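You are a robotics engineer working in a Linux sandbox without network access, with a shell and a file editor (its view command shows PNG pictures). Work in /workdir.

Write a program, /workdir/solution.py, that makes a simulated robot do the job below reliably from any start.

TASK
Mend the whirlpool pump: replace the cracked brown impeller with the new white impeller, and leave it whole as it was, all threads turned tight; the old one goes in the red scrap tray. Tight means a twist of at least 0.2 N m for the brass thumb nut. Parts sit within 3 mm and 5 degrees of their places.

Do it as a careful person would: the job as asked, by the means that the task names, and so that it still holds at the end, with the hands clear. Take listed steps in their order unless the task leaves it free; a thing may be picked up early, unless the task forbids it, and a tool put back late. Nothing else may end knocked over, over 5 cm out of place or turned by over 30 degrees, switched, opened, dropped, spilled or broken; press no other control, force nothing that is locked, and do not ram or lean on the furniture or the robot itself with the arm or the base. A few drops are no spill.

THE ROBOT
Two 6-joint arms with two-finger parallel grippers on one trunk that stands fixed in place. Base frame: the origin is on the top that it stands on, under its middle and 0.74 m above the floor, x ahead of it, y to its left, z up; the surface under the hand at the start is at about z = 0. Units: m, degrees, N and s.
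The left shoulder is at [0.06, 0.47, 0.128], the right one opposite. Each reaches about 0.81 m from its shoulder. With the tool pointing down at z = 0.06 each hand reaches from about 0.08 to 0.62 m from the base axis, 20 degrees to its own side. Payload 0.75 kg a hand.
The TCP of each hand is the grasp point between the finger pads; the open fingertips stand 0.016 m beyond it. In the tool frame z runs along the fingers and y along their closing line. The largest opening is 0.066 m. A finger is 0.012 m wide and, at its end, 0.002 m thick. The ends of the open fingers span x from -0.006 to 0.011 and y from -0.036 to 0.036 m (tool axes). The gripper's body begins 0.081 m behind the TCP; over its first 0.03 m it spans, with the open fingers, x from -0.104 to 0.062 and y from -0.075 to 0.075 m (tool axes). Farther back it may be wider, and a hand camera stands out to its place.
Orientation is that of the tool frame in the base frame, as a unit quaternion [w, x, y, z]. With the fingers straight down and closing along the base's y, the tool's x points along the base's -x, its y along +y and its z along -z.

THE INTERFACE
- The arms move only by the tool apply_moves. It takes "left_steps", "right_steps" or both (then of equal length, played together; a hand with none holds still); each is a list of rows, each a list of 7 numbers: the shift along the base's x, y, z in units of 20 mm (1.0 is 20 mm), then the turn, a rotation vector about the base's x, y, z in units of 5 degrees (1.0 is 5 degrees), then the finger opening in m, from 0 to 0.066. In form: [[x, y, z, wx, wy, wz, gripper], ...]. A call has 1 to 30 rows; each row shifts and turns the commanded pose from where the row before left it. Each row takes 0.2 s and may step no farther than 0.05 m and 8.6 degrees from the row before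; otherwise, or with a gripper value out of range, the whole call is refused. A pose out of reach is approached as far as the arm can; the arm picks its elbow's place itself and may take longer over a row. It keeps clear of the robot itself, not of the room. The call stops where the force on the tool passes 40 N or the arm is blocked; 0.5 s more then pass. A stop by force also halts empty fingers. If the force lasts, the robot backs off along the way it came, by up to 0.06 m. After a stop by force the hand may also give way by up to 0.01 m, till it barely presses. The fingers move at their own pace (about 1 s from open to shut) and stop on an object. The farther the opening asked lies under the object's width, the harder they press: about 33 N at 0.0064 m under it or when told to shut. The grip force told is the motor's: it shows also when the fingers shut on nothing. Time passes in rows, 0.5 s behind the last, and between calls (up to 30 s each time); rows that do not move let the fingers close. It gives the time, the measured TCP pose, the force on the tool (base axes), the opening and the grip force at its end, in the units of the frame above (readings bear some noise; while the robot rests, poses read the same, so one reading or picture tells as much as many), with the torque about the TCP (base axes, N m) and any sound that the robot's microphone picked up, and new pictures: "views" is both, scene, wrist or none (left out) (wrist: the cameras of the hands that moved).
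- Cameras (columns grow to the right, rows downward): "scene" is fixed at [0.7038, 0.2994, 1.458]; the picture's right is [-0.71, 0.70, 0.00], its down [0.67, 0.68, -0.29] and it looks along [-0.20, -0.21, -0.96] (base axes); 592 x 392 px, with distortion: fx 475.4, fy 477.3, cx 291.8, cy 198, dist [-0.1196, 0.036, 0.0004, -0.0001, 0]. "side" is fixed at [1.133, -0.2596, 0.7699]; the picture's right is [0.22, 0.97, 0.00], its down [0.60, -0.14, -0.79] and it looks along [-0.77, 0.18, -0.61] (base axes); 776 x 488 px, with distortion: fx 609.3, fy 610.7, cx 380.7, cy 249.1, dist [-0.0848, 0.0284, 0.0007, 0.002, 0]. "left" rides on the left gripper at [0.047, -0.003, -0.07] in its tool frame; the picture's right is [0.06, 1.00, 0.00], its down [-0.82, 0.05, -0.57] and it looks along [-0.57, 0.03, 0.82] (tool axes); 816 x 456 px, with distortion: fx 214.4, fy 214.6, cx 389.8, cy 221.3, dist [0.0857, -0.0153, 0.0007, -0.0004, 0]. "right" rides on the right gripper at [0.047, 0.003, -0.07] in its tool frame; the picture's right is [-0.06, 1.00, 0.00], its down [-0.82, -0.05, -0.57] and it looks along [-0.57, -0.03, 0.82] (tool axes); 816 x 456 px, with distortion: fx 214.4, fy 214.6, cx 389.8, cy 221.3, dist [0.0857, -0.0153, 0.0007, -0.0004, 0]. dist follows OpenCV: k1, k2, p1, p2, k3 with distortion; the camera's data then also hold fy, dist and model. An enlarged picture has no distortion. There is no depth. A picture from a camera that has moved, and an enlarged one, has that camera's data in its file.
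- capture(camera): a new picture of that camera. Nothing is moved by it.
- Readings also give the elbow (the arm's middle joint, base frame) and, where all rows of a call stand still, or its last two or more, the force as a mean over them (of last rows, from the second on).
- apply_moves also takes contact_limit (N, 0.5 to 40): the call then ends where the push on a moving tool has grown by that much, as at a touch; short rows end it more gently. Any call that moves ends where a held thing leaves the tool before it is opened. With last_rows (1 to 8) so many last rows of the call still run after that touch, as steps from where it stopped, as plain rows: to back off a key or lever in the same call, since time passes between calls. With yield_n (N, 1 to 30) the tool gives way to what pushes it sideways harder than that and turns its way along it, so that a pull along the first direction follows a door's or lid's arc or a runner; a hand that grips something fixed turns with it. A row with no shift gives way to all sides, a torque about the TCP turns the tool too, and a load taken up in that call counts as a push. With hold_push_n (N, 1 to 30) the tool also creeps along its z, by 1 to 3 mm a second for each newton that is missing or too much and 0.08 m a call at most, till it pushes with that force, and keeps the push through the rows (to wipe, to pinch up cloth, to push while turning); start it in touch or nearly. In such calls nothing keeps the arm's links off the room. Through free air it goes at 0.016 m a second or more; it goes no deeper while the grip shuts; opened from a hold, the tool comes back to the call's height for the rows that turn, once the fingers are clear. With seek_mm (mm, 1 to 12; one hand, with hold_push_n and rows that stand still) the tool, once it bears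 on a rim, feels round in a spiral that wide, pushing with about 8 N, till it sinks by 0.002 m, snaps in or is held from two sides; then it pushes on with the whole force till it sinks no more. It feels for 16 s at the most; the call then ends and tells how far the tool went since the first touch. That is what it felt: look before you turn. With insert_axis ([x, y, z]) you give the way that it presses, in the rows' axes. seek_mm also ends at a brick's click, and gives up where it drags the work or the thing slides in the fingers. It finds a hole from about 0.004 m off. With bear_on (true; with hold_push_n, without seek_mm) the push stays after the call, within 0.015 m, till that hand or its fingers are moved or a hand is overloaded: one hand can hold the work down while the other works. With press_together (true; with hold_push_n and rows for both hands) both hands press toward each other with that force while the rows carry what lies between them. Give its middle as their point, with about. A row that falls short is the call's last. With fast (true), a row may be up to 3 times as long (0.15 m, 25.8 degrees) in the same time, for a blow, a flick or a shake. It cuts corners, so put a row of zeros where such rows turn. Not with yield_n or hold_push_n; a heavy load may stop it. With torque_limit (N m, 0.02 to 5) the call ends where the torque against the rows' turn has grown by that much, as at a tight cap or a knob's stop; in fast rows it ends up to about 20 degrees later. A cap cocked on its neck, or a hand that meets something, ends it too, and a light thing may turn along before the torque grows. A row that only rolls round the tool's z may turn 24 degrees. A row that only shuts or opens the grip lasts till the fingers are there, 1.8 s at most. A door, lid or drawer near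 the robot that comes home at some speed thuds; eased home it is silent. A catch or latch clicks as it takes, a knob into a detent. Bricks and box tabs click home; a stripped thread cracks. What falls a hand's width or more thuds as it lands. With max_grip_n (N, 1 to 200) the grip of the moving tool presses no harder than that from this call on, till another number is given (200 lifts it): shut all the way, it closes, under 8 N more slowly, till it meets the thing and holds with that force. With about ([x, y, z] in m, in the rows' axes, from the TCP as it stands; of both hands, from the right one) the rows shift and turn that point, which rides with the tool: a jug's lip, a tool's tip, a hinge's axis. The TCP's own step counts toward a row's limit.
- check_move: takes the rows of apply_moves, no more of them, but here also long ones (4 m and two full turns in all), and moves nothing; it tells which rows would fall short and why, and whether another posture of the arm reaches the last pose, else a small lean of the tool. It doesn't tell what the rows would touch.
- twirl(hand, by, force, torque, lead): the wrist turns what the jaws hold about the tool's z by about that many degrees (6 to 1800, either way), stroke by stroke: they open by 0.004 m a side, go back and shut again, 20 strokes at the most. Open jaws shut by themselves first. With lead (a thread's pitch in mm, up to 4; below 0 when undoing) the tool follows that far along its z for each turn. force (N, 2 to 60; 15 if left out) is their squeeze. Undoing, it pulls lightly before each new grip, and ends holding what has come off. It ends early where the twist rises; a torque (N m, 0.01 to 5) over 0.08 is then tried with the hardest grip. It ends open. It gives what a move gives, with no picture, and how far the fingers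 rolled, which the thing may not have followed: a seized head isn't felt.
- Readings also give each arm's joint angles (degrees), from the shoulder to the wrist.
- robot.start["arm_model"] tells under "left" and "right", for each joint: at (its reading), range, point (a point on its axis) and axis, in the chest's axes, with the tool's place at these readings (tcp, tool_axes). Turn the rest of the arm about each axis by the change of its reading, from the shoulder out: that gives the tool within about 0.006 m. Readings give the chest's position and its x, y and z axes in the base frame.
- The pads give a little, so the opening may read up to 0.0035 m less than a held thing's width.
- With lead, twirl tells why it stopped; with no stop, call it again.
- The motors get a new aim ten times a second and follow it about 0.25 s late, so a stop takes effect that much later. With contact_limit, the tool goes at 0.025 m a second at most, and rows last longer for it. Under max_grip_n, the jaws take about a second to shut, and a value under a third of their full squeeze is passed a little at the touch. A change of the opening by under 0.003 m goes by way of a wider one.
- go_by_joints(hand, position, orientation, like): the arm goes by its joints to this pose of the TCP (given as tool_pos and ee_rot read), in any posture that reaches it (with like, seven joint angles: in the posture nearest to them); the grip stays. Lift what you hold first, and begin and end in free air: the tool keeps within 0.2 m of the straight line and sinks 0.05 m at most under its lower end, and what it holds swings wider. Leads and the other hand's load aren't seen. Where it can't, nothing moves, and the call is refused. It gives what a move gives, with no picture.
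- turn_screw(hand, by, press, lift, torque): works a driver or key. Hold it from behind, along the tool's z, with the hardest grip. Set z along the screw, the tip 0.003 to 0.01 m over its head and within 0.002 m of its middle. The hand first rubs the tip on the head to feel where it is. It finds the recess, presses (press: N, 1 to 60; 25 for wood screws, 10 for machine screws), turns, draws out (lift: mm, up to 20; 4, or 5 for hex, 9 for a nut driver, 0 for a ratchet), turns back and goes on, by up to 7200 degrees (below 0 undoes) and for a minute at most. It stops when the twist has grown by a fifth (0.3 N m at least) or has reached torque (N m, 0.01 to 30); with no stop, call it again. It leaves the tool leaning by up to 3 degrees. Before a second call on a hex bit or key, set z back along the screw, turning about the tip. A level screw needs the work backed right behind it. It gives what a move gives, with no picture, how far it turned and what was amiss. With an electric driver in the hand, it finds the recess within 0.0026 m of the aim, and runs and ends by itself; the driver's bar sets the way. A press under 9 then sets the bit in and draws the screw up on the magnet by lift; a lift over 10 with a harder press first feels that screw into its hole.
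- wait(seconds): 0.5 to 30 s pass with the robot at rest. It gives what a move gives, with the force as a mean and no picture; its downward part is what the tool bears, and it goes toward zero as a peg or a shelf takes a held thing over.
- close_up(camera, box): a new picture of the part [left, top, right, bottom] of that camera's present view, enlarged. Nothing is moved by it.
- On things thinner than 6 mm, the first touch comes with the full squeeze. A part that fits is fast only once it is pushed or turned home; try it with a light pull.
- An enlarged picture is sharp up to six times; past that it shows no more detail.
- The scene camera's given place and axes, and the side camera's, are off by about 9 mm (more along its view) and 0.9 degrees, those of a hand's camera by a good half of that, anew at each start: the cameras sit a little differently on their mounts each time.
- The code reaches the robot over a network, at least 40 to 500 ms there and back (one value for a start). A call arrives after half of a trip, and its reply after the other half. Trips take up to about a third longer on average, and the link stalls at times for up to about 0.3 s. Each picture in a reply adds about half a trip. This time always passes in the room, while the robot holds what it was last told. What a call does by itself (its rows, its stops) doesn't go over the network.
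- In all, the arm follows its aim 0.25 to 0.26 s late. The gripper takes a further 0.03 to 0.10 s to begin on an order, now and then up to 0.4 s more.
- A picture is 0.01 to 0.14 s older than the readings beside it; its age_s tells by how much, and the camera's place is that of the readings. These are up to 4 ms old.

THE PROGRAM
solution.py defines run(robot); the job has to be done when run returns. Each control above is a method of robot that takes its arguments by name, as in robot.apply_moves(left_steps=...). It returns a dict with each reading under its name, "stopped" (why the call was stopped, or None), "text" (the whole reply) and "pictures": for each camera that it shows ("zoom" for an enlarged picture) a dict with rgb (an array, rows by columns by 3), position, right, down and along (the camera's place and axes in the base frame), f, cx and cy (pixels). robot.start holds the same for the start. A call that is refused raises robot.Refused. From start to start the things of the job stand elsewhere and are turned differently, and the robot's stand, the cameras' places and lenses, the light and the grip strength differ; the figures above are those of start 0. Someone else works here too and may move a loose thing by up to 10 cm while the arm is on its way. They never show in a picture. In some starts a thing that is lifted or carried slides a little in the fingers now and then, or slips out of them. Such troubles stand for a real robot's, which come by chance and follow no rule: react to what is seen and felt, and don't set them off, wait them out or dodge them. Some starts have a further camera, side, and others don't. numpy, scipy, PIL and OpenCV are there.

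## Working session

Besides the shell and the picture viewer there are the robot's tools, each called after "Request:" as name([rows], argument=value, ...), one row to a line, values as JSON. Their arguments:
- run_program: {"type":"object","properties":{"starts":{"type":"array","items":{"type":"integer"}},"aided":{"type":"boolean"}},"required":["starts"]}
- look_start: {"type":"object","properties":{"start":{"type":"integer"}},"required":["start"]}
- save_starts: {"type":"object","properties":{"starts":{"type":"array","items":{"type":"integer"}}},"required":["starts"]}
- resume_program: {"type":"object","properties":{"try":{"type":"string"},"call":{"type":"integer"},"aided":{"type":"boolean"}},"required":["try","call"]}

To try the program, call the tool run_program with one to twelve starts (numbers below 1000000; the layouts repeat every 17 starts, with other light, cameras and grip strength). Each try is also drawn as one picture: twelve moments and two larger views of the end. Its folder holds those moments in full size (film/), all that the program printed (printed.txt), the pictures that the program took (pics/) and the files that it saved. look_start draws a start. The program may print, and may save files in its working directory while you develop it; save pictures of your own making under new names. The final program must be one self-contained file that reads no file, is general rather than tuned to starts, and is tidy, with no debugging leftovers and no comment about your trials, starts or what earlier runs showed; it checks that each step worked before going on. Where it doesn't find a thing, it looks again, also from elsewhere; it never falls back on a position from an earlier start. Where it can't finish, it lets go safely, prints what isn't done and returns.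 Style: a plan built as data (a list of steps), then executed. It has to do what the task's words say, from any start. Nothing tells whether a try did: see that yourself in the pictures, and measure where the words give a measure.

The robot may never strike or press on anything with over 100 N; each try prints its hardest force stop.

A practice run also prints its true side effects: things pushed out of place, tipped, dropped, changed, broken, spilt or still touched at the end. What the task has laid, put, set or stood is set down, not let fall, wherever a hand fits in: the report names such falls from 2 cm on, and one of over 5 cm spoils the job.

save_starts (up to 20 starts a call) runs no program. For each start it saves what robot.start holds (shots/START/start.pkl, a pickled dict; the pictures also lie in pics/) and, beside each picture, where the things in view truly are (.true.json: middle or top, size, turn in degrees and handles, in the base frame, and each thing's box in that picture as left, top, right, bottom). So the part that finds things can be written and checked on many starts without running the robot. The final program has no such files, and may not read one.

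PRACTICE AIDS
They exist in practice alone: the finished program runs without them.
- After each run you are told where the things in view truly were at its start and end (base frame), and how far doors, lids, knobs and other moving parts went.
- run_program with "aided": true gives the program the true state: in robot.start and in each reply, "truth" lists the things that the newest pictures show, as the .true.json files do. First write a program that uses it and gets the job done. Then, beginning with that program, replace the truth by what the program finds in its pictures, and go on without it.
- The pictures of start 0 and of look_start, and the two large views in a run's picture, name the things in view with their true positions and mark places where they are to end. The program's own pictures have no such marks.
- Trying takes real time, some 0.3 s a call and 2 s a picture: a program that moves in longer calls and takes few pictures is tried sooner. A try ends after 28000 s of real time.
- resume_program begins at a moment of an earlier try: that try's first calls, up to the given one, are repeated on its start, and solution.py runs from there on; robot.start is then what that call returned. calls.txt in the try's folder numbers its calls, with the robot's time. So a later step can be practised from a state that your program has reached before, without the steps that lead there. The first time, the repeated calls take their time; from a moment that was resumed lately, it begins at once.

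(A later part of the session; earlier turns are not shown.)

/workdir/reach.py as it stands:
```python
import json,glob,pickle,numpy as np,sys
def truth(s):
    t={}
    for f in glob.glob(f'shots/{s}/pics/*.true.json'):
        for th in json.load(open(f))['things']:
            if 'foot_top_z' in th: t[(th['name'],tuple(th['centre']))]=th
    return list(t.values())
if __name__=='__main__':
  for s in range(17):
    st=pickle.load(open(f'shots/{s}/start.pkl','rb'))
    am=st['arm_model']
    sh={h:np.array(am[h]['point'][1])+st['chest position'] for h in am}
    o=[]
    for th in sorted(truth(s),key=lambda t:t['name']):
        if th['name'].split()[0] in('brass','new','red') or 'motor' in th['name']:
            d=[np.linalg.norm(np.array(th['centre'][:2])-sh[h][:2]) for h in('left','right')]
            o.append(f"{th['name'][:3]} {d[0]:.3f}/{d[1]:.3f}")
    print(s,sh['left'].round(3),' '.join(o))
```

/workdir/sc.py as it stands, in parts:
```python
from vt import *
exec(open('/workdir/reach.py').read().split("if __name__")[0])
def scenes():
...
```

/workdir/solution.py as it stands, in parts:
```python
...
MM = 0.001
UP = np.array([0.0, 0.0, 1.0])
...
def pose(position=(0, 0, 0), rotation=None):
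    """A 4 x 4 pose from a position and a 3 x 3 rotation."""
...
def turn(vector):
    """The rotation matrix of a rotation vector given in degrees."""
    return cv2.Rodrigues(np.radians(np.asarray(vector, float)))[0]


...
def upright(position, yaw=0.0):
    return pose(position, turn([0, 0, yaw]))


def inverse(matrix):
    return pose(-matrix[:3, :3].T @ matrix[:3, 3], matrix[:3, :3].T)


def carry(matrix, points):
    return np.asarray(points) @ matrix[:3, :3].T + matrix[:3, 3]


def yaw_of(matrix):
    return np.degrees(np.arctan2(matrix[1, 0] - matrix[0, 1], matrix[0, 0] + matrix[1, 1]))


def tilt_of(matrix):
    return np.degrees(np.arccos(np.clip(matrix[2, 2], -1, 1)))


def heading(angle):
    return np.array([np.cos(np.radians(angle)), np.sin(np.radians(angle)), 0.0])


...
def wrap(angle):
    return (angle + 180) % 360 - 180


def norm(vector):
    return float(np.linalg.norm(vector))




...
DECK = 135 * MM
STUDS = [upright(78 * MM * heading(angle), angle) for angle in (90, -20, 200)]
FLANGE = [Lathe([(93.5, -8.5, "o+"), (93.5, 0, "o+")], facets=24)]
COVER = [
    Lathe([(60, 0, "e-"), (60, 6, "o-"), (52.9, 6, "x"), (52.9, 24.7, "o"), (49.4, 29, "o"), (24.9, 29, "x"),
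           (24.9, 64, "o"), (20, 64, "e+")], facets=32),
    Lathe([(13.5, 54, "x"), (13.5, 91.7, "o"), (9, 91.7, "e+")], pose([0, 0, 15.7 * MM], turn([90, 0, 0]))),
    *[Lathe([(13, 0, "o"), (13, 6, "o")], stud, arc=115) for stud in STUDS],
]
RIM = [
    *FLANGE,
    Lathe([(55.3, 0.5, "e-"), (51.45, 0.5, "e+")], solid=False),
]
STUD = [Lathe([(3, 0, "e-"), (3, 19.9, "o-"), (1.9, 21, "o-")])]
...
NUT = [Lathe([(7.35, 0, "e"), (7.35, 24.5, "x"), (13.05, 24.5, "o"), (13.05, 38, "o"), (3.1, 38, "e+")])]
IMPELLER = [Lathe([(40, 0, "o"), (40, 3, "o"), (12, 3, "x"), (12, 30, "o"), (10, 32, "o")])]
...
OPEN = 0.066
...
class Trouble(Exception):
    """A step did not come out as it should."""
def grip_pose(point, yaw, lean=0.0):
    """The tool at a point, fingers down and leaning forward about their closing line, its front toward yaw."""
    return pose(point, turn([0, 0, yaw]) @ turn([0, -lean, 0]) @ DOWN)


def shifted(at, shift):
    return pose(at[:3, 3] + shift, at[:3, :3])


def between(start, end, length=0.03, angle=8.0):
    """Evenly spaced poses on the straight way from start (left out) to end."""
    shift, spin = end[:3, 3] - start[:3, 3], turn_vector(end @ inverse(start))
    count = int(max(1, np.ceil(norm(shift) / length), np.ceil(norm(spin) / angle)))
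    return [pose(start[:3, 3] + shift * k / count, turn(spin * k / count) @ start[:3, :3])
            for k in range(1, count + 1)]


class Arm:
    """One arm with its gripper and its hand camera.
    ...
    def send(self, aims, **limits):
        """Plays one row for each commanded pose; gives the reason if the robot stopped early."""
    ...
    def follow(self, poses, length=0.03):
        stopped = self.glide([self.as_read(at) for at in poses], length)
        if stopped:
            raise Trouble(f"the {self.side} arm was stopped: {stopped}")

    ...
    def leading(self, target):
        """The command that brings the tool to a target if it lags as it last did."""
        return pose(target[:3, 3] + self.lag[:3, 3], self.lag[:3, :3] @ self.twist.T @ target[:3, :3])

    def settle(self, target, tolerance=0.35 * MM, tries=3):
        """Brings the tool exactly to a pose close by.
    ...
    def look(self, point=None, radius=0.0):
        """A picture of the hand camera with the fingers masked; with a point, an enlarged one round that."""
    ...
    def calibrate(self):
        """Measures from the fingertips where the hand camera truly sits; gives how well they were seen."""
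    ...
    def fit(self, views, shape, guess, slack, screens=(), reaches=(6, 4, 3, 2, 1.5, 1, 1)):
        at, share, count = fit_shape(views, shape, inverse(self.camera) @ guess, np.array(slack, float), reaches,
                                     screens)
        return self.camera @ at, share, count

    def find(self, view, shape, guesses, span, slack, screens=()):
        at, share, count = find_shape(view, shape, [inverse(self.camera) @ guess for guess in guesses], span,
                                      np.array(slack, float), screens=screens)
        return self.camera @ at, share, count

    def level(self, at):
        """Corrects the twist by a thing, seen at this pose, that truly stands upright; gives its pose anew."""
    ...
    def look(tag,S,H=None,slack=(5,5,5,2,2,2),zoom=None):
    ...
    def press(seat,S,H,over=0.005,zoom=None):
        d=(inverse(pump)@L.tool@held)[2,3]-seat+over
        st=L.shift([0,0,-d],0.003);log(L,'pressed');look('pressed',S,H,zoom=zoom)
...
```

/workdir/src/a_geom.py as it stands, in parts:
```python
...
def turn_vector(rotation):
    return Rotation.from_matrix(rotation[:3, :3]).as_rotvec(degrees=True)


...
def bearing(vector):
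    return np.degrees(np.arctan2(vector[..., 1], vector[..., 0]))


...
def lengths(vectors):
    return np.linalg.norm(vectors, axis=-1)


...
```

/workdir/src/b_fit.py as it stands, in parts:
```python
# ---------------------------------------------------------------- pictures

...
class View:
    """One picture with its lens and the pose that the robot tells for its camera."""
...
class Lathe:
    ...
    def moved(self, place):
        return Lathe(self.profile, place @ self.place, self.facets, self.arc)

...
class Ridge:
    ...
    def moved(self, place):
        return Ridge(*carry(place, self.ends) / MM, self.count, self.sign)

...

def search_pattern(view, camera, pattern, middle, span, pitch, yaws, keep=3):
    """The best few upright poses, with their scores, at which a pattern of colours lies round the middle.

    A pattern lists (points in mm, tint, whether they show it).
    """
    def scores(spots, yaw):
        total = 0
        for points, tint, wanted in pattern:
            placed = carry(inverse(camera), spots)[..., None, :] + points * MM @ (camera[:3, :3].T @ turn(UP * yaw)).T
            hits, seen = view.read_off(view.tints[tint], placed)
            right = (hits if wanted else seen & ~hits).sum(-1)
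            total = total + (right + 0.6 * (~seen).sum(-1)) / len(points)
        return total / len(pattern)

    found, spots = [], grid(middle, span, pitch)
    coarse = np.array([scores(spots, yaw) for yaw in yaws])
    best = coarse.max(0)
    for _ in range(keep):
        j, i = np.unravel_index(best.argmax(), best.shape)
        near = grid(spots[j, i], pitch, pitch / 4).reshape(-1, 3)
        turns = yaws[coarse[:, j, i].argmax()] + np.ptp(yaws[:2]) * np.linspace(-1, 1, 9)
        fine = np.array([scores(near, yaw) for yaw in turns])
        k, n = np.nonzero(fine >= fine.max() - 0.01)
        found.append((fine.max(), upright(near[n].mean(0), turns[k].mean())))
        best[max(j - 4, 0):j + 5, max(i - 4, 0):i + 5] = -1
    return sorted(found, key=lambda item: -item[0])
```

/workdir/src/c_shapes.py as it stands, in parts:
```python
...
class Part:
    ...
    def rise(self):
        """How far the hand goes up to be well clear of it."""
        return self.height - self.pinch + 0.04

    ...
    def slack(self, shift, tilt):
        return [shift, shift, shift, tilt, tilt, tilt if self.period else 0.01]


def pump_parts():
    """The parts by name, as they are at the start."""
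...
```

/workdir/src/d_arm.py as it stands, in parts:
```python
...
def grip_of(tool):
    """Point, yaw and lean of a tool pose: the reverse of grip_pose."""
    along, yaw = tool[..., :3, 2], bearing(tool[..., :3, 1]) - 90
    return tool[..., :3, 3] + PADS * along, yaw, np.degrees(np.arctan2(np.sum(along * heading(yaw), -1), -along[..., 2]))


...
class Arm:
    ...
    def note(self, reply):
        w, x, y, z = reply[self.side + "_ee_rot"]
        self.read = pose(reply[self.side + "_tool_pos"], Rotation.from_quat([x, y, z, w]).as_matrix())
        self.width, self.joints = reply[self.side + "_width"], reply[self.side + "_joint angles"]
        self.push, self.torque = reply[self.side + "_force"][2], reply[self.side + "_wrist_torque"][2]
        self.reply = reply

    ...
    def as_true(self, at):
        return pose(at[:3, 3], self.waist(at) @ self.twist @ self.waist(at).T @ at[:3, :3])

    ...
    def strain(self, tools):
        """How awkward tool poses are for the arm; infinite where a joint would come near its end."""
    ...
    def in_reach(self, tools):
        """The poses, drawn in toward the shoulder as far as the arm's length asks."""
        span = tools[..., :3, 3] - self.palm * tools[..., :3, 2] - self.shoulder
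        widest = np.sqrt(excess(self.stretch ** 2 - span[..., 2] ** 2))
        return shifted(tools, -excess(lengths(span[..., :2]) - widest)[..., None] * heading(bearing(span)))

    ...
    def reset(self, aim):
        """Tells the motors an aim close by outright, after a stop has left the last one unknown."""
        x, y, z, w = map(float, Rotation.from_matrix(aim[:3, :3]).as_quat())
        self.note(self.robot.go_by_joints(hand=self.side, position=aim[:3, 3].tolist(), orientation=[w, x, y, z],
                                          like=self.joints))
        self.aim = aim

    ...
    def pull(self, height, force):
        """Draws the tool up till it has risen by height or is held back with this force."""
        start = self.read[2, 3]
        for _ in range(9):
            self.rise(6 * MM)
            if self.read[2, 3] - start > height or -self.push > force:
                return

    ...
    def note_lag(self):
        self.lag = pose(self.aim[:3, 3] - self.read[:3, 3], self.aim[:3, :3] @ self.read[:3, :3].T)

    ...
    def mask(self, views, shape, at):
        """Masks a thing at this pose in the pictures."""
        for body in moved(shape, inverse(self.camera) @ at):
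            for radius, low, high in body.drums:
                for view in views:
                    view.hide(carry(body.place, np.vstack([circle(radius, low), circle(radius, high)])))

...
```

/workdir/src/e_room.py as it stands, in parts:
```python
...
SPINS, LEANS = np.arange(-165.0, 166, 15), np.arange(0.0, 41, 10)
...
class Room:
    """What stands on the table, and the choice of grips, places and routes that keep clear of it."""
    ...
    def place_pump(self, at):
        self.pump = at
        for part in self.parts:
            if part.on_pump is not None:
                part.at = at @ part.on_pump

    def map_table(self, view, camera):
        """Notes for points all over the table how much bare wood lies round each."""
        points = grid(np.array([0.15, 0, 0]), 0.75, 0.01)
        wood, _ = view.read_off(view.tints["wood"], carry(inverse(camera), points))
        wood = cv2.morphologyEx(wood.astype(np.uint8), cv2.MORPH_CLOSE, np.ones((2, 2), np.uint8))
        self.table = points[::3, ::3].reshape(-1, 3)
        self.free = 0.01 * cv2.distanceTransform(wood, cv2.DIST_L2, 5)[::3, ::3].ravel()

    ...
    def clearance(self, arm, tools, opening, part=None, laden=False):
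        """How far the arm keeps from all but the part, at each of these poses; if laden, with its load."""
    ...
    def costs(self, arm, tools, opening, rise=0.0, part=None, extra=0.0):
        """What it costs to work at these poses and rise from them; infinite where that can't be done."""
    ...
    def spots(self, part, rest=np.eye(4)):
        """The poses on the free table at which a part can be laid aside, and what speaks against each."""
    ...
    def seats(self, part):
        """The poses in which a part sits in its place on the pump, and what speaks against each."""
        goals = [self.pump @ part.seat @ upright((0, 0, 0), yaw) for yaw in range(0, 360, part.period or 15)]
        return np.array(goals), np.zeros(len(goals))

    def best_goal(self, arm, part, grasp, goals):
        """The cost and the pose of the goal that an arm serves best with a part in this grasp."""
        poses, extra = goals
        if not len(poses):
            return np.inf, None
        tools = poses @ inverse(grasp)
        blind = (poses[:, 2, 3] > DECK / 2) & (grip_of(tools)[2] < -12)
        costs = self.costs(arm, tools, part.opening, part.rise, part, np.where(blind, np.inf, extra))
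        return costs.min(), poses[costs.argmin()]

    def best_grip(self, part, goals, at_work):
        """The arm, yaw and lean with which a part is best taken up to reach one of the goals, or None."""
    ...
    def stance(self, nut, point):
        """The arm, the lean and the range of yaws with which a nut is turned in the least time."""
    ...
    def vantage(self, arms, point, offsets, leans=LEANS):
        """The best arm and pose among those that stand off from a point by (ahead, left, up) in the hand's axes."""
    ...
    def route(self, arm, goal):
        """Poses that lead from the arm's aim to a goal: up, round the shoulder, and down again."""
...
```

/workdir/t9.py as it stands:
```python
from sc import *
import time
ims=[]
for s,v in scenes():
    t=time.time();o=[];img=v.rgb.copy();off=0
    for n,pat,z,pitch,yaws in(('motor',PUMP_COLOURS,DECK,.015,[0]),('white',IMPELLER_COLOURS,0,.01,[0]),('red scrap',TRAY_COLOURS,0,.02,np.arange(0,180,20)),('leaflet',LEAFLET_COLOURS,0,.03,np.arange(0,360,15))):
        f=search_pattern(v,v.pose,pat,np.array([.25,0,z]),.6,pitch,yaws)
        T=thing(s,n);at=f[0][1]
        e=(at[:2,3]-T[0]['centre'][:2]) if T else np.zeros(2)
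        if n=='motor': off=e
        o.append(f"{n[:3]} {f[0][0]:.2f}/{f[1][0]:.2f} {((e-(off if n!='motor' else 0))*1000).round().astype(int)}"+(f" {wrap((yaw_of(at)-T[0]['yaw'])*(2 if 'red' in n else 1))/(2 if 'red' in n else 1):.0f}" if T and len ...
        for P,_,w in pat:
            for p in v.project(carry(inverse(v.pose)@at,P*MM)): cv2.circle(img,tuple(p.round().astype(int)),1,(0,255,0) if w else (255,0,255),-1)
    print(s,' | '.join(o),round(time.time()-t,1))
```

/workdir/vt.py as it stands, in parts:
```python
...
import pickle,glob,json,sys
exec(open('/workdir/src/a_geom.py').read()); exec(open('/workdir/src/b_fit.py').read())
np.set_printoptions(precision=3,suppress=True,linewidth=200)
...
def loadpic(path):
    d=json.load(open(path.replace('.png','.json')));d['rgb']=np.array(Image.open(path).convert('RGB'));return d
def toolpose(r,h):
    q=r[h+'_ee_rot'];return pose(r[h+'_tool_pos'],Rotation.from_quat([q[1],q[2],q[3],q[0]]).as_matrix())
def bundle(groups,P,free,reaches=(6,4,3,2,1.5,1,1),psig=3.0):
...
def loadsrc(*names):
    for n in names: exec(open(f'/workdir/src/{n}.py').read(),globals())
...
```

```bash
cd /workdir && cat > src/f_eyes.py <<'EOF'


# ---------------------------------------------------------------- finding and measuring

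class Bench:
    """The robot at its table: it brings the arms where they are needed and keeps track of where things are."""

    def __init__(self, robot):
        self.robot, self.parts = robot, pump_parts()
        self.arms = [Arm(robot, side) for side in ("left", "right")]
        self.room = Room(self.arms, list(self.parts.values()))
        self.arm, self.pump_measured = None, False

    def go(self, arm, goal):
        """Brings an arm to a pose through free air, after the other one has made way."""
        if arm is not self.arm:
            self.park()
            self.arm = arm
        arm.follow(self.room.route(arm, goal))
        arm.note_lag()

    def park(self):
        if self.arm:
            self.go(self.arm, self.arm.parking)
            self.arm = None

    def withdraw(self):
        for arm in sorted(self.arms, key=lambda arm: arm is not self.arm):
            if norm((arm.aim - arm.parking)[:3, 3]) > 0.02:
                self.go(arm, arm.parking)
        self.arm = None

    def prepare(self, arm):
        """Calibrates an arm's camera over bare wood before that arm first handles something."""
        points = self.room.table[np.argsort(-self.room.free)]
        points = points[np.abs(lengths(points - arm.shoulder) - 0.44) < 0.14]
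        for point in points[:30:10]:
            if not arm.calibrated:
                arm.opening = 0.045
                self.go(*self.room.vantage([arm], point, [(-0.04, 0, 0.11)]))
                arm.calibrate()
        if not arm.calibrated:
            raise Trouble(f"the {arm.side} camera doesn't show its fingertips clearly")

    def survey(self):
        """Finds everything in the scene camera's picture, which the pump sets right once a hand has measured it."""
        self.withdraw()
        room, new = self.room, self.parts[NEW]
        view = View(self.robot.capture(camera="scene")["pictures"]["scene"])
        camera, middle = view.pose, np.array([0.25, 0, 0])
        _, pump = search_pattern(view, camera, self.pump_colours(), middle + UP * DECK, 0.6, 0.015, [0])
        if not self.pump_measured:
            room.place_pump(pump)
        elif norm((room.pump - pump)[:2, 3]) < 0.07:
            camera, room.floor = shifted(camera, (room.pump - pump)[:3, 3] * [1, 1, 0]), 0.0
        else:
            raise Trouble("the scene camera shows the pump elsewhere than the hand camera did")
        room.map_table(view, camera)
        _, room.leaflet = search_pattern(view, camera, LEAFLET_COLOURS, middle, 0.6, 0.03, np.arange(0, 360, 15))
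        score, tray = search_pattern(view, camera, TRAY_COLOURS, middle, 0.6, 0.02, np.arange(0, 180, 20))
        room.tray = tray if score > 0.72 else None
        score, new.at = search_pattern(view, camera, IMPELLER_COLOURS, middle, 0.6, 0.01, [0])
        new.lost = score < 0.88

    def pump_colours(self):
        return PUMP_COLOURS if self.parts[LID].on_pump is not None else PUMP_COLOURS[:-1]

    def pump_shape(self, without=None):
        """The pump with what is on it just now."""
        closed = self.parts[LID].on_pump is not None
        shape = list(FLANGE if closed else RIM)
        for part in self.parts.values():
            if part.on_pump is not None and part is not without and not (closed and part.shape is IMPELLER):
                shape += moved(part.shape, part.on_pump)
        return shape + [body for stud in STUDS for body in moved(STUD, stud)]

    def overlook(self):
        """Finds the pump and its turn from high above."""
        room = self.room
        arms = [self.arm] if self.arm and self.arm.load else self.arms
        arm, tool = room.vantage(arms, room.pump[:3, 3], [(-0.06, 0, 0.18), (-0.12, 0, 0.18)], LEANS[1:])
        self.go(arm, tool)
        views, shape = arm.look(), self.pump_shape()
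        if arm.load:
            arm.mask(views, arm.load.shape, arm.load.at)
        _, at = search_pattern(views[0], arm.camera, self.pump_colours(), room.pump[:3, 3], 0.15, 0.015, [0])
        guesses = [shifted(at, (at - arm.camera)[:3, 3] * k) for k in (-0.06, -0.03, 0, 0.03, 0.06)]
        at, _ = arm.find(views, [body for body in shape if norm(body.middle[:2]) < MM], guesses, 0.02, (12, 12, 12, 4, 4, 4))
        views = arm.look(at[:3, 3], 0.11)[::-1]
        if arm.load:
            arm.mask(views, arm.load.shape, arm.load.at)
        guesses = [at @ upright((0, 0, 0), yaw) for yaw in range(0, 360, 5)]
        at, _ = arm.find(views, [body for body in shape if norm(body.middle[:2]) > MM], guesses, 0.004, (3, 3, 3, 2, 2, 4))
        at, share = arm.fit(views, shape, at, (6, 6, 6, 3, 3, 3))
        if share < 0.5:
            raise Trouble("the pump can't be made out")
        room.place_pump(arm.level(at))
        self.pump_measured = True

    def see_load(self, arm, views):
        """Measures how the held part sits in the fingers, where it may have slid or swung, and masks it."""
        part = arm.load
        at, share = arm.fit(views, part.shape, arm.tool @ arm.grasp, part.slack(3, 3))
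        if share < 0.62:
            guesses = [arm.tool @ pose([0, 0, PADS + slide], turn([0, swing, 0])) @ pose([0, 0, -PADS]) @ arm.grasp
                       for swing in range(-30, 31, 10) for slide in (-4 * MM, 0, 4 * MM, 8 * MM)]
            at, share = max((at, share), arm.find(views, part.shape, guesses, 0.008, part.slack(3, 5)),
                            key=lambda found: found[1])
        if share > 0.4:
            arm.grasp = inverse(arm.tool) @ at
        arm.mask(views, part.shape, arm.tool @ arm.grasp)

    def see_pump(self, arm, part=None, span=0.0):
        """Measures the pump anew from close by. Gives the pose in its frame of a part that is held or on it."""
        room = self.room
        views = arm.look(part.at[:3, 3] + UP * 0.01 if part and part.shape is NUT and not span else None)
        if arm.load:
            self.see_load(arm, views)
        guess, seen = room.pump, arm.grasp
        if span:
            guesses = [shifted(guess, UP * z) for z in (-0.008, 0, 0.008)]
            guess, _ = arm.find(views, self.pump_shape(), guesses, span, (8, 8, 8, 3, 3, 3))
        if part and part is not arm.load:
            guess, _ = arm.fit(views, self.pump_shape(), guess, (5, 5, 5, 2, 2, 2))
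            guesses = [shifted(guess @ part.on_pump, UP * z * MM) for z in range(-6, 7, 2)]
            at, share = arm.find(views, part.shape, guesses, 0.002, part.slack(3, 2))
            seen = inverse(arm.tool) @ at if share > 0.45 else None
        at, share = arm.fit(views, self.pump_shape(part if part and part.shape is NUT else None), guess, (5, 5, 5, 2, 2, 2))
        if share < 0.5:
            if span:
                self.pump_measured = False
                raise Trouble("the pump is not where it was")
            return self.see_pump(arm, part, 0.03)
        room.place_pump(arm.level(at))
        if arm.load:
            arm.load.at = arm.tool @ arm.grasp
        if part and seen is None:
            part.on_pump, part.lost = None, True
            raise Trouble(f"{part.name} is not in its place on the pump")
        return part and inverse(room.pump) @ arm.tool @ seen

    def see_part(self, arm, part, span=0.0):
        """Measures a part anew where it should be."""
        if part.on_pump is not None:
            self.see_pump(arm, part, span)
            return
        views = arm.look(part.middle if part.shape is NUT else None, 0.03 + span)
        for other in self.parts.values():
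            if other is not part and other.at is not None and not other.lost and other.shape is NUT:
                arm.mask(views, other.shape, other.at)
        if span:
            yaws = range(-30, 30, 10) if part.period == 60 else (-6, 0, 6) if part.period else (0,)
            guesses = [shifted(part.at, UP * z) @ upright((0, 0, 0), yaw) for z in (-0.006, 0, 0.006) for yaw in yaws]
            at, share = arm.find(views, part.shape, guesses, span, part.slack(6, 3))
        else:
            at, share = arm.fit(views, part.shape, part.at, part.slack(3, 2))
        if share > 0.5:
            part.at = at
        elif not span:
            self.see_part(arm, part, 0.02)
        else:
            part.lost = True
            raise Trouble(f"{part.name} is not where it should be")

    def see_tray(self, arm):
        """Measures the red tray anew, if the hand camera shows it; tells whether it does."""
        views, old = arm.look(), self.parts[OLD]
        arm.mask(views, old.shape, old.at)
        score, at = search_pattern(views[0], arm.camera, TRAY_COLOURS, self.room.tray[:3, 3], 0.12, 0.015,
                                   np.arange(0, 180, 15))
        if score > 0.8:
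            self.room.tray = at
        return score > 0.8

    def locate(self, part):
        """Looks for a part that is not where it should be."""
        part.at = upright(part.at[:3, 3] * [1, 1, 0], yaw_of(part.at))
        arm, tool = self.room.vantage(self.arms, part.at[:3, 3], [(-0.06, 0, 0.15)])
        self.go(arm, tool)
        part.lost = False
        self.see_part(arm, part, 0.1)
EOF
cat > src/g_job.py <<'EOF'


# ---------------------------------------------------------------- handling

class Strokes:
    """The turning of a nut by a hand that swings to and fro between two yaws."""

    def __init__(self, arm, lean, first, last):
        self.arm, self.lean, self.first, self.last = arm, lean, first, last
        self.span, self.point, self.start = abs(last - first), None, None

    def centre(self, point):
        self.arm.settle(grip_pose(point, self.first, self.lean))
        self.point, self.start = point, self.arm.aim

    def aim(self, yaw):
        if self.lean:
            return self.arm.leading(grip_pose(self.point, yaw, self.lean))
        return self.start @ upright((0, 0, 0), self.first - yaw)

    def sweep(self, start, end, pace=23.0):
        count = int(np.ceil(abs(end - start) / (8.0 if self.lean else pace)))
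        return np.array([self.aim(yaw) for yaw in np.linspace(start, end, count + 1)])

    def forth(self, press=0.0, pace=23.0, torque_limit=None):
        """Grips and turns, pressing down by so much; tells whether the torque limit ended the stroke."""
        aims = shifted(self.sweep(self.first, self.last, pace), -UP * press)
        ended = self.arm.send([SHUT, *aims] if press else [SHUT, *aims[1:]], torque_limit)
        if self.arm.width < 0.018:
            raise Trouble("the fingers have no nut between them")
        if press and not ended:
            self.arm.send([self.aim(self.last)])
        return ended

    def back(self, yaw):
        self.arm.send([STROKE_GAP, *self.sweep(yaw, self.first)[1:]])

    def draw_tight(self, free):
        """Turns on in small steps from where a stroke was ended. Gives the yaw reached and the torque gained."""
        arm = self.arm
        yaw = self.first + wrap(grip_of(arm.tool)[1] - (self.first + self.last) / 2) - self.span / 2
        arm.reset(arm.in_reach(self.aim(yaw)))
        for _ in range(10):
            if yaw < self.last - 3 or arm.torque - free > TIGHT:
                break
            yaw -= 2
            arm.send([self.aim(yaw)])
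        return yaw, arm.torque - free


TIGHT = 0.36
FEELING = [(0, 0), (0, 0), (0.9, 0), (-0.9, 0), (0, 0.9), (0, -0.9), (1.8, 0), (-1.8, 0)]


class Job(Bench):
    """The steps of the repair. Each can be taken up again from wherever a trouble has left it."""

    def pick(self, part, goals):
        """Takes up a part, if possible in a grip that suits one of the goals."""
        room = self.room
        for _ in range(3):
            if part.lost:
                self.locate(part)
            grip = room.best_grip(part, goals, self.arm) or room.best_grip(part, room.spots(part), self.arm)
            if grip is None:
                raise Trouble(f"no arm can take {part.name}")
            arm, yaw, lean = grip
            self.prepare(arm)
            planned, arm.opening = part.at, part.opening
            self.go(arm, grip_pose(part.middle + UP * part.rise, yaw, lean))
            self.see_part(arm, part, 0.03)
            if norm((part.at - planned)[:2, 3]) < 0.02:
                break
        for gap in (0.018, 0, 0):
            target = grip_pose(part.middle + UP * gap, yaw, lean)
            if norm((target - arm.tool)[:3, 3]) > 1.8 * MM:
                arm.settle(target, tries=1 if gap else 2)
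                self.see_part(arm, part)
        arm.send([SHUT])
        if abs(arm.width - part.width) > 0.005:
            raise Trouble(f"the fingers did not close on {part.name}")
        mounted, part.on_pump = part.on_pump, None
        arm.load, arm.grasp = part, inverse(arm.tool) @ part.at
        if mounted is not None:
            arm.pull(0.009, 24)
            if self.see_pump(arm, part)[2, 3] < mounted[2, 3] + 0.005:
                arm.settle(target, tries=1)
                part.on_pump, part.thread = mounted, 500
                self.let_go(arm)
                raise Trouble(f"{part.name} does not come off")
        arm.rise(part.rise - (0.015 if mounted is not None else 0))

    def let_go(self, arm):
        """Takes the load off the hand, opens it and draws it up."""
        part, arm.load = arm.load, None
        arm.send([pose(arm.leading(arm.tool)[:3, 3], arm.aim[:3, :3]), part.opening])
        arm.rise(part.rise)

    def put_down(self, part, goals):
        """Sets the held part down at the best of the goals and sees that it is there."""
        arm = self.arm
        self.see_load(arm, arm.look())
        cost, goal = self.room.best_goal(arm, part, arm.grasp, goals)
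        if not np.isfinite(cost):
            raise Trouble(f"there is no room to put {part.name} down")
        self.go(arm, shifted(goal, UP * part.rise) @ inverse(arm.grasp))
        self.see_load(arm, arm.look())
        arm.follow(between(arm.as_true(arm.aim), shifted(goal, UP * 0.008) @ inverse(arm.grasp), 0.012))
        arm.note_lag()
        if not arm.press(0.033, 4, 3 * MM):
            raise Trouble(f"nothing bears {part.name}")
        self.let_go(arm)
        self.see_part(arm, part, 0.012)

    def fetch(self, part, goals):
        """Gets a part into a hand so that it can reach one of the goals; by way of the table if need be."""
        for _ in range(5):
            arm = self.arm
            if not arm or arm.load is not part:
                self.pick(part, goals)
            elif np.isfinite(self.room.best_goal(arm, part, arm.grasp, goals)[0]):
                return
            else:
                self.put_down(part, self.room.spots(part))
        raise Trouble(f"{part.name} can't be brought where it belongs")

    def align(self, part, place, tolerance):
        """Holds the part in the hand at a pose of the pump's frame."""
        arm = self.arm
        for _ in range(4):
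            arm.settle(self.room.pump @ place @ inverse(arm.grasp), tolerance)
            miss = (self.see_pump(arm, part) - place)[:3, 3]
            if norm(miss[:2]) < tolerance and abs(miss[2]) < 3 * MM:
                return

    def slip_on(self, part, tip, rest, force, tolerance):
        """Lowers a part over its studs or its shaft, from their tip to where it rests, and leaves it there."""
        room = self.room
        self.fetch(part, room.seats(part))
        arm = self.arm
        self.see_load(arm, arm.look())
        _, goal = room.best_goal(arm, part, arm.grasp, room.seats(part))
        seat = shifted(inverse(room.pump) @ goal, -UP * part.seat[2, 3])
        hover = room.pump @ shifted(seat, UP * (tip + 0.03)) @ inverse(arm.grasp)
        if part.name == LID:
            sides = np.array([hover @ pose([0, side, 0]) for side in (-0.06, 0.06)])
            hover = sides[room.costs(arm, sides, part.width, part=part).argmin()]
        self.go(arm, hover)
        self.see_pump(arm, part, 0.03)
        if part.name == LID:
            self.go(arm, room.pump @ shifted(seat, UP * (tip + 0.03)) @ inverse(arm.grasp))
            arm.settle(room.pump @ shifted(seat, UP * (tip + 0.012)) @ inverse(arm.grasp), tries=1)
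        for ahead, left in FEELING:
            yaw = grip_of(inverse(room.pump) @ arm.tool)[1]
            offset = (ahead * heading(yaw) + left * heading(yaw + 90)) * MM
            self.align(part, shifted(seat, offset + UP * (tip + 0.005)), tolerance)
            arm.press(tip - rest + 0.022, force)
            height = self.see_pump(arm, part)[2, 3]
            if height < tip - 0.003 and height > rest + 0.002:
                arm.press(height - rest + 0.005, force / 2)
                height = self.see_pump(arm, part)[2, 3]
            if height < rest + 0.004:
                part.on_pump = shifted(seat, UP * rest)
                self.let_go(arm)
                return
            arm.rise(tip - height + 0.03)
        raise Trouble(f"{part.name} does not go on")

    def check_seat(self, part):
        """Sees that a part sits in its place on the pump."""
        seen = inverse(part.on_pump) @ self.see_pump(self.arm, part)
        if norm(seen[:3, 3]) > 2.2 * MM or tilt_of(seen) > 3.5 or abs(yaw_of(seen)) > 4:
            part.on_pump = part.on_pump @ seen
            raise Trouble(f"{part.name} does not sit right")

    def set_round(self, nut, way):
        """Sets the open fingers round a nut, ready to turn it counterclockwise (1) or clockwise (-1)."""
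        arm, lean, *yaws = self.room.stance(nut, self.hold_point(nut))
        strokes = Strokes(arm, lean, *yaws[::way])
        self.prepare(arm)
        arm.opening = nut.opening
        self.go(arm, grip_pose(self.hold_point(nut) + UP * nut.rise, strokes.first, lean))
        self.see_pump(arm, nut, 0.03)
        arm.settle(grip_pose(self.hold_point(nut) + UP * 0.02, strokes.first, lean), tries=1)
        self.see_pump(arm, nut)
        arm.opening = STROKE_GAP
        strokes.centre(self.hold_point(nut))
        self.recentre(nut, strokes)
        return strokes

    def hold_point(self, nut):
        return carry(self.room.pump @ nut.seat, UP * 0.032)

    def recentre(self, nut, strokes):
        """Measures how far a nut is screwed down, and sets the hand round it again if it has strayed."""
        arm = strokes.arm
        height = np.clip(self.see_pump(arm, nut)[2, 3], NUT_TIGHT, NUT_LOOSE + 0.003)
        nut.on_pump = shifted(nut.seat, UP * (height - NUT_TIGHT))
        miss = grip_of(arm.tool)[0] - self.hold_point(nut)
        if norm(miss[:2]) > 1.5 * MM or abs(miss[2]) > 8 * MM:
            strokes.centre(self.hold_point(nut))
        return height

    def unscrew(self, nut):
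        strokes = self.set_round(nut, 1)
        for count in range(1, 80):
            strokes.forth()
            strokes.back(strokes.last)
            nut.thread -= strokes.span
            if nut.thread <= 0 or count % int(np.ceil(450 / strokes.span)) == 0:
                height = self.recentre(nut, strokes)
                if height < NUT_LOOSE - 1.5 * MM:
                    nut.thread = max(nut.thread, 360)
            if nut.thread <= 0:
                break
        self.leave(nut)

    def tighten(self, nut):
        strokes = self.set_round(nut, -1)
        arm, height, free = strokes.arm, nut.on_pump[2, 3], [0.05]
        for count in range(1, int(4000 / strokes.span)):
            yaw, torque = strokes.last, 0.0
            if strokes.forth(3 * MM * (height > NUT_LOOSE - MM), 23 if height > NUT_TIGHT + 2 * MM else 12, 0.15):
                yaw, torque = strokes.draw_tight(np.median(free))
            else:
                free.append(arm.torque)
            strokes.back(yaw)
            if torque > 0.25 or count % int(np.ceil(450 / strokes.span)) == 0:
                height = self.recentre(nut, strokes)
            if torque > 0.25:
                break
        self.leave(nut)
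        if torque <= 0.25 or height > NUT_TIGHT + 1.5 * MM:
            nut.thread = 400 + (NUT_LOOSE - height) / MM * 400
            raise Trouble(f"{nut.name} does not screw down")

    def leave(self, nut):
        self.arm.opening = nut.opening
        self.arm.rise(nut.rise)

    # ---- the steps of the plan

    def lay_aside(self, name):
        part = self.parts[name]
        if part.on_pump is not None and part.thread > 0 and part.shape is NUT:
            self.unscrew(part)
        self.fetch(part, self.room.spots(part))
        self.put_down(part, self.room.spots(part))

    def scrap(self, name):
        part, room = self.parts[name], self.room
        self.fetch(part, room.in_tray())
        arm = self.arm
        self.go(*room.vantage([arm], room.tray[:3, 3], [(-0.05, side, 0.15) for side in (-0.11, 0.11)]))
        self.see_load(arm, arm.look())
        if not self.see_tray(arm):
            raise Trouble("the red tray is not where it was")
        self.put_down(part, room.in_tray())
        self.go(*room.vantage([arm], room.tray[:3, 3], [(-0.05, 0, 0.15)]))
        self.see_part(arm, part, 0.015)
        if not self.see_tray(arm) or norm((part.at - room.tray)[:2, 3]) > 0.04 or tilt_of(part.at) > 12:
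            raise Trouble(f"{name} does not lie in the tray")

    def fit_impeller(self, name):
        part = self.parts[name]
        self.slip_on(part, SHAFT_TIP, part.seat[2, 3], 20, 0.7 * MM)
        self.check_seat(part)

    def fit_cover(self, name):
        part = self.parts[name]
        self.slip_on(part, STUD_TIP, 0.0, 12, 0.7 * MM)
        self.check_seat(part)

    def screw_on(self, name):
        nut = self.parts[name]
        if nut.on_pump is not None and nut.thread > 0:
            self.unscrew(nut)
        if nut.on_pump is None:
            self.slip_on(nut, STUD_TIP, NUT_LOOSE, 8, 0.45 * MM)
        self.tighten(nut)

    # ---- after a trouble

    def recover(self):
        """Frees the hand from whatever it touches, and finds the pump again if that is lost."""
        arm = self.arm
        if arm:
            if not arm.load:
                arm.send([min(max(arm.width + 0.015, 0.045), OPEN)])
            arm.rise(0.045)
        if self.room.pump is not None and not self.pump_measured:
            self.overlook()

    def give_up(self):
        """Sets down what is still held, and takes the hands away."""
        if self.arm and self.arm.load:
            self.put_down(self.arm.load, self.room.spots(self.arm.load))
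        self.withdraw()
EOF
cat > src/h_plan.py <<'EOF'


# ---------------------------------------------------------------- the plan

PLAN = [
    ("find the things on the table", Job.survey),
    ("look the pump over", Job.overlook),
    ("map the table", Job.survey),
    *[(f"unscrew {nut} and lay it aside", Job.lay_aside, nut) for nut in NUTS],
    ("lift the cover off and lay it aside", Job.lay_aside, LID),
    ("pull the brown impeller off and put it in the red tray", Job.scrap, OLD),
    ("push the white impeller onto the shaft", Job.fit_impeller, NEW),
    ("put the cover back", Job.fit_cover, LID),
    *[(f"screw {nut} on tight", Job.screw_on, nut) for nut in NUTS],
    ("take the hands away", Job.withdraw),
]
ATTEMPTS = 6


def attempt(job, action, *arguments):
    """Takes one action; tells whether it worked, and prints why if it didn't."""
    try:
        action(job, *arguments)
    except (Trouble, job.robot.Refused) as trouble:
        print(f"  {trouble}")
        return False
    return True


def run(robot):
    job = Job(robot)
    for number, (title, action, *arguments) in enumerate(PLAN):
        print(title)
        for _ in range(ATTEMPTS):
            if attempt(job, action, *arguments):
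                break
            attempt(job, Job.recover)
        else:
            attempt(job, Job.give_up)
            print("Not done:", "; ".join(step[0] for step in PLAN[number:]))
            return
    print("The pump is mended.")
EOF
python3 - <<'EOF'
p='/workdir/src/e_room.py'; s=open(p).read()
s=s.replace('''    def best_goal(self''','''    def in_tray(self):
        """The poses in which an impeller lies in the middle of the red tray."""
        goals = [self.tray @ upright(UP * 4 * MM, yaw) for yaw in range(0, 360, 20)]
        return np.array(goals), np.zeros(len(goals))

    def best_goal(self''')
open(p,'w').write(s)
p='/workdir/src/b_fit.py'; s=open(p).read()
s=s.replace('''def search_pattern(view, camera, pattern, middle, span, pitch, yaws, keep=3):
    """The best few upright poses, with their scores, at which a pattern of colours lies round the middle.
''','''def search_pattern(view, camera, pattern, middle, span, pitch, yaws):
    """The score and the upright pose with which a pattern of colours fits best round the middle.
''').replace("    for _ in range(keep):\n        j, i = np.unravel","    for _ in range(3):\n        j, i = np.unravel").replace("    return sorted(found, key=lambda item: -item[0])","    return max(found, key=lambda item: item[0])")
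open(p,'w').write(s)
EOF
cat > mk.sh <<'EOF'
#!/bin/bash
cd /workdir; cat src/[a-h]_*.py "$@" > solution.py; python3 -m py_compile solution.py
EOF
cat > vt2.py <<'EOF'
from vt import *
loadsrc('e_room','f_eyes','g_job','h_plan')
EOF
./mk.sh && export OMP_NUM_THREADS=1 && sed -i 's/f=search_pattern(v,v.pose,pat,np.array(\[.25,0,z\]),.6,pitch,yaws)/f=[search_pattern(v,v.pose,pat,np.array([.25,0,z]),.6,pitch,yaws)]*2/; s#/{f\[1\]\[0\]:.2f}##' t9.py && python3 t9.py
```

```text
17 mot 0.89 [-2  7] | whi 1.00 [-2 -1] | red 0.92 [11 -6] -90 | lea 1.00 [-10  -7] 1 1.2
18 mot 0.89 [ 1 -4] | whi 1.00 [-1 -2] | red 0.97 [ 2 -4] -1 | lea 0.98 [ -3 -13] -0 1.2
19 mot 0.91 [ -8 -17] | whi 1.00 [-2  7] | red 1.00 [-3  4] 1 | lea 0.94 [0 0] 2 1.2
20 mot 0.91 [ -5 -10] | whi 1.00 [4 9] | red 0.93 [9 2] 89 | lea 0.92 [0 4] 2 1.2
21 mot 0.88 [-15  -9] | whi 1.00 [2 0] | red 0.99 [-5  1] -0 | lea 0.94 [12 -8] -2 1.3
22 mot 0.91 [3 7] | whi 1.00 [-1  1] | red 1.00 [ 5 -4] -1 | lea 0.98 [-4 -1] 0 1.3
23 mot 0.84 [-32 -29] | whi 1.00 [5 2] | red 0.93 [32 29] | lea 0.91 [-8  0] 1 1.1
24 mot 0.94 [ 16 -12] | whi 1.00 [ 2 -6] | red 1.00 [ 5 -5] -1 | lea 1.00 [ -9 -14] 0 1.1
25 mot 0.91 [ -2 -21] | whi 1.00 [2 2] | red 1.00 [0 4] 1 | lea 0.95 [-1 -7] 0 1.1
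26 mot 0.92 [-1 -4] | whi 1.00 [-3 -2] | red 1.00 [1 4] | lea 0.97 [-9 -5] -2 1.1
27 mot 0.91 [-5 -7] | whi 1.00 [ 1 -8] | red 1.00 [9 2] -1 | lea 0.91 [-16  -8] 1 1.2
28 mot 0.88 [-11  -6] | whi 1.00 [-1  3] | red 1.00 [1 0] 0 | lea 0.97 [-1 -5] 4 1.2
0 mot 0.88 [ 6 -4] | whi 1.00 [ 4 -8] | red 0.75 [14  4] 2 | lea 1.00 [ -6 -18] -1 1.2
1 mot 0.94 [ 38 -16] | whi 1.00 [-4 -2] | red 0.64 [-211 -777] -7 | lea 0.97 [-14  -6] -0 1.1
2 mot 0.86 [-12 -13] | whi 1.00 [8 3] | red 0.94 [ 6 13] 6 | lea 0.94 [-1 -1] -1 1.1
3 mot 0.84 [-7  7] | whi 1.00 [-12  -3] | red 0.64 [-317 -706] -33 | lea 0.97 [-15  -5] -2 1.1
4 mot 0.89 [-10  15] | whi 1.00 [ 1 11] | red 1.00 [5 0] 1 | lea 0.73 [ -90 -156] -47 1.1
5 mot 0.88 [  2 -16] | whi 1.00 [4 4] | red 1.00 [ 8 -5] -2 | lea 0.92 [-5  2] 3 1.1
6 mot 0.77 [22 25] | whi 1.00 [-13   1] | red 0.99 [-22 -25] | lea 0.98 [-17   5] -2 1.1
7 mot 0.72 [-549  434] | whi 0.86 [266  38] | red 0.82 [ 560 -439] 1 | lea 0.73 [516  54] -101 1.1
8 mot 0.89 [10  1] | whi 1.00 [-6  3] | red 0.85 [9 2] -2 | lea 0.92 [-10   1] 0 1.3
9 mot 0.91 [ -7 -13] | whi 1.00 [-3 -6] | red 1.00 [ 7 13] | lea 0.95 [-11  -3] -2 1.3
10 mot 0.86 [-5  8] | whi 1.00 [ 1 -3] | red 0.78 [-4 -8] 4 | lea 0.92 [  3 -12] 1 1.3
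11 mot 0.88 [14 16] | whi 1.00 [ 4 -1] | red 0.64 [774 145] -84 | lea 0.98 [-7 -5] -0 1.3
12 mot 0.86 [ 13 -16] | whi 1.00 [0 0] | red 1.00 [-5  1] -3 | lea 0.83 [16  4] 1 1.3
13 mot 0.91 [-1 16] | whi 1.00 [-8 -1] | red 1.00 [-3 -1] 0 | lea 0.86 [-11 -11] 1 1.3
14 mot 0.84 [20  9] | whi 1.00 [1 1] | red 1.00 [ 2 -1] -0 | lea 0.92 [-4 -1] -1 1.3
15 mot 0.88 [-1  2] | whi 1.00 [0 5] | red 0.99 [ 1 10] 3 | lea 0.88 [ 4 15] -1 1.3
16 mot 0.91 [1 9] | whi 1.00 [ 4 -8] | red 0.97 [20 -6] 3 | lea 0.92 [-6 -2] 0 1.2
```

```bash
cd /workdir && cat > fake.py <<'EOF'
# offline stand-in for the robot: perfect vision, crude contacts; checks logic, row limits and planning
from vt2 import *
import vt,time,sys,io,contextlib
exec(open('/workdir/reach.py').read().split("if __name__")[0])
G=vt.__dict__
from vt import *
class Refused(Exception): pass
class Fake:
    Refused=Refused
    def __init__(s,n,seed=0,move=False):
        s.start=pickle.load(open(f'shots/{n}/start.pkl','rb'));s.n=n;s.t=0;s.rng=np.random.default_rng(seed)
        T=truth(n);g=lambda k:[t for t in T if k in t['name']]
        U=lambda t,z:upright([*t['centre'][:2],z],t['yaw'])
        s.pump=U(g('motor')[0],DECK);s.leaf=U(g('leaflet')[0],0);w=g('white')[0];s.white=U(w,w['centre'][2]-.016)
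        s.scene=View(loadpic(sorted(glob.glob(f'runs/011_start{n+17}/pics/00[2-9]_scene.png'))[0] if n<12 else f'shots/{n}/pics/000_scene.png'))
        s.tray=U(g('red')[0],0) if g('red') else SP(s.scene,s.scene.pose,TRAY_COLOURS,np.array([.25,0,0]),.6,.02,np.arange(0,180,20))[1]
        s.parts=pump_parts()
        for p in s.parts.values(): p.at=s.pump@p.seat if p.on_pump is not None else s.white
        s.cmd={h:toolpose(s.start,h) for h in('left','right')};s.w={h:.066 for h in s.cmd};s.held={h:None for h in s.cmd};s.act=dict(s.cmd);s.tq=0;s.calls=0;s.pics=0;s.note=[]
    def stud(s,p):
        return p.shape is NUT and min(norm((s.pump@k-p.at)[:2,3]) for k in STUDS)<.003 and .13<p.at[2,3]<DECK+.0211
    def reply(s,h,stopped=None,text=''):
        r={'time_s':s.t,'stopped':stopped,'text':text}
        for k in s.cmd:
            x,y,z,w=Rotation.from_matrix(s.act[k][:3,:3]).as_quat()
            r.update({k+'_tool_pos':s.act[k][:3,3].tolist(),k+'_ee_rot':[w,x,y,z],k+'_width':s.w[k],k+'_joint angles':[0]*7,k+'_force':[0,0,(s.act[k][2,3]-s.cmd[k][2,3])*2000],k+'_wrist_torque':[0,0,s.tq]})
        return r
    def apply_moves(s,left_steps=None,right_steps=None,torque_limit=None):
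        h='left' if left_steps else 'right';rows=left_steps or right_steps;assert 1<=len(rows)<=30;s.calls+=1;s.t+=.9;arm=[a for a in s.job.arms if a.side==h][0]
        for r in rows:
            d,w=np.array(r[:3])*.02,np.array(r[3:6])*5;c=s.cmd[h];s.t+=.2
            assert norm(d)<=.05 and 0<=r[6]<=.066 and (norm(w)<=8.6 or(norm(w)<=24 and norm(d)<1e-6 and norm(np.cross(w,c[:3,2]))<1e-3)),r
            s.cmd[h]=c=pose(c[:3,3]+d,turn(w)@c[:3,:3]);s.act[h]=c.copy()
            if np.isinf(arm.strain(c)): s.note.append(f'strain@{s.t:.0f}')
            g=s.job.room.clearance(arm,c,r[6],None,False) if 0 else 0
            if r[6]>.03:
                s.w[h]=r[6];s.held[h]=None;s.tq=0
            elif not s.held[h]:
                s.t+=.6;p=min(s.parts.values(),key=lambda p:norm(p.middle-grip_of(c)[0]))
                if norm(p.middle-grip_of(c)[0])<.012: s.held[h]=[p,inverse(c)@p.at];s.w[h]=p.width
                else: s.w[h]=0
            if s.held[h]:
                p,g=s.held[h];at=c@g
                if s.stud(p):
                    dy=wrap(yaw_of(at)-yaw_of(p.at));z=p.at[2,3]-DECK
                    if z<NUT_LOOSE-1e-5 or (abs(dy)>1 and z<NUT_LOOSE+1e-5):
                        z=min(z+dy/360*MM*.96,NUT_LOOSE);p.at=upright([*p.at[:2,3],DECK+max(z,NUT_TIGHT)],yaw_of(at))
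                        if z<NUT_TIGHT:
                            s.tq+=.2
                            if torque_limit: s.tq=0;return s.reply(h,'the torque grew')
                        continue
                r_=norm((at-s.pump)[:2,3]);low=0 if r_>.1 else DECK+(NUT_LOOSE if p.shape is NUT else p.seat[2,3])
                up=max(0,low-at[2,3]);s.act[h]=shifted(c,UP*up);p.at=s.act[h]@g
        return s.reply(h)
    def go_by_joints(s,hand,position,orientation,like):
        w,x,y,z=orientation;n=pose(position,Rotation.from_quat([x,y,z,w]).as_matrix());assert norm(turn_vector(n@inverse(s.cmd[hand])))<3,turn_vector(n@inverse(s.cmd[hand]))
        s.cmd[hand]=s.act[hand]=n;return s.reply(hand)
    def capture(s,camera):
        s.pics+=1;return {'pictures':{'scene':loadpic(sorted(glob.glob(f'runs/011_start{s.n+17}/pics/00[2-9]_scene.png'))[0] if s.n<12 else f'shots/{s.n}/pics/000_scene.png')}}
SP=G['search_pattern']
def sp(view,camera,pattern,middle,*a):
    return 1.0,(F.leaf if pattern is LEAFLET_COLOURS else F.tray if pattern is TRAY_COLOURS else F.parts[NEW].at if pattern is IMPELLER_COLOURS else upright(F.pump[:3,3])).copy()
def fit(arm,views,shape,guess,slack):
    if shape is NUT or shape is IMPELLER or shape is COVER:
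        p=min([p for p in F.parts.values() if p.shape is shape],key=lambda p:norm((p.at-guess)[:3,3]))
        if norm((p.at-guess)[:3,3])>.03: return guess,.1
        per=p.period or .01;d=yaw_of(inverse(p.at)@guess)
        return p.at@upright((0,0,0),round(d/per)*per),.8
    return F.pump.copy(),.8
def look(arm,point=None,radius=0): F.pics+=1+(point is not None);F.t+=.6;return [None]
def cal(arm): arm.calibrated=True;return 1
G['search_pattern']=sp;Arm.fit=fit;Arm.find=lambda arm,v,shape,gs,span,sl:fit(arm,v,shape,gs[len(gs)//2],sl);Arm.look=look;Arm.mask=lambda*a:None;Arm.calibrate=cal
init=Job.__init__
def ji(self,robot): init(self,robot);robot.job=self
Job.__init__=ji
def spy(cls,name,fmt):
    f=getattr(cls,name)
    def g(self,*a,**k):
        r=f(self,*a,**k);m=fmt(self,a,r)
        if m: F.note.append(m)
        return r
    setattr(cls,name,g)
spy(Room,'stance',lambda s,a,r:f"T{r[0].side[0]}{r[1]:.0f}/{r[3]-r[2]:.0f}")
spy(Room,'best_grip',lambda s,a,r:f"G{a[0].name[4:7]}:{r[0].side[0]}{r[2]:.0f},{wrap(r[1]-bearing(a[0].middle-r[0].shoulder)):.0f}" if r else 'Gnone')
spy(Job,'put_down',lambda s,a,r:f"P({a[0].at[0,3]:.2f},{a[0].at[1,3]:.2f})")
def rt(s,a,r):
    g=s.clearance(a[0],shifted(np.array(r),-.012*UP),a[0].opening,laden=a[0].load is not None).min()
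    return f'gap{g*1000:.0f}' if g<.005 and s.floor==0 else ''
spy(Room,'route',rt)
if __name__=='__main__':
  for n in map(int,sys.argv[1:]) if sys.argv[1:] else range(17):
    F=Fake(n);t=time.time();out=io.StringIO()
    try:
        with contextlib.redirect_stdout(out): G['run'](F)
    finally: print(n,f'{F.t:.0f}s calls {F.calls} pics {F.pics} cpu {time.time()-t:.0f}',' '.join(F.note),[l for l in out.getvalue().split('\n') if l.startswith(('  ','Not'))][:8],flush=True)
EOF
export OMP_NUM_THREADS=1; python3 fake.py 0 2>&1 | tail -20 | cut -c1-1500
```

```text
0 630s calls 194 pics 101 cpu 26 Tr0/250 Gfir:r0,0 P(0.15,-0.15) Tl0/250 Gsec:l0,0 P(0.27,0.27) Tr20/125 Gthi:r20,0 P(0.03,-0.15) Gcov:l0,0 P(-0.15,0.15) Gbro:l0,0 P(0.10,0.16) Gnone Gnone Gnone Gnone Gnone Gnone Gnone Gnone Gnone Gnone Gnone Gnone strain@625 strain@626 strain@626 strain@626 strain@626 strain@627 strain@628 strain@628 strain@628 ['  no arm can take the white impeller', '  no arm can take the white impeller', '  no arm can take the white impeller', '  no arm can take the white impeller', '  no arm can take the white impeller', '  no arm can take the white impeller', 'Not done: push the white impeller onto the shaft; put the cover back; screw the first nut on tight; screw the second nut on tight; screw the third nut on tight; take the hands away']
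```

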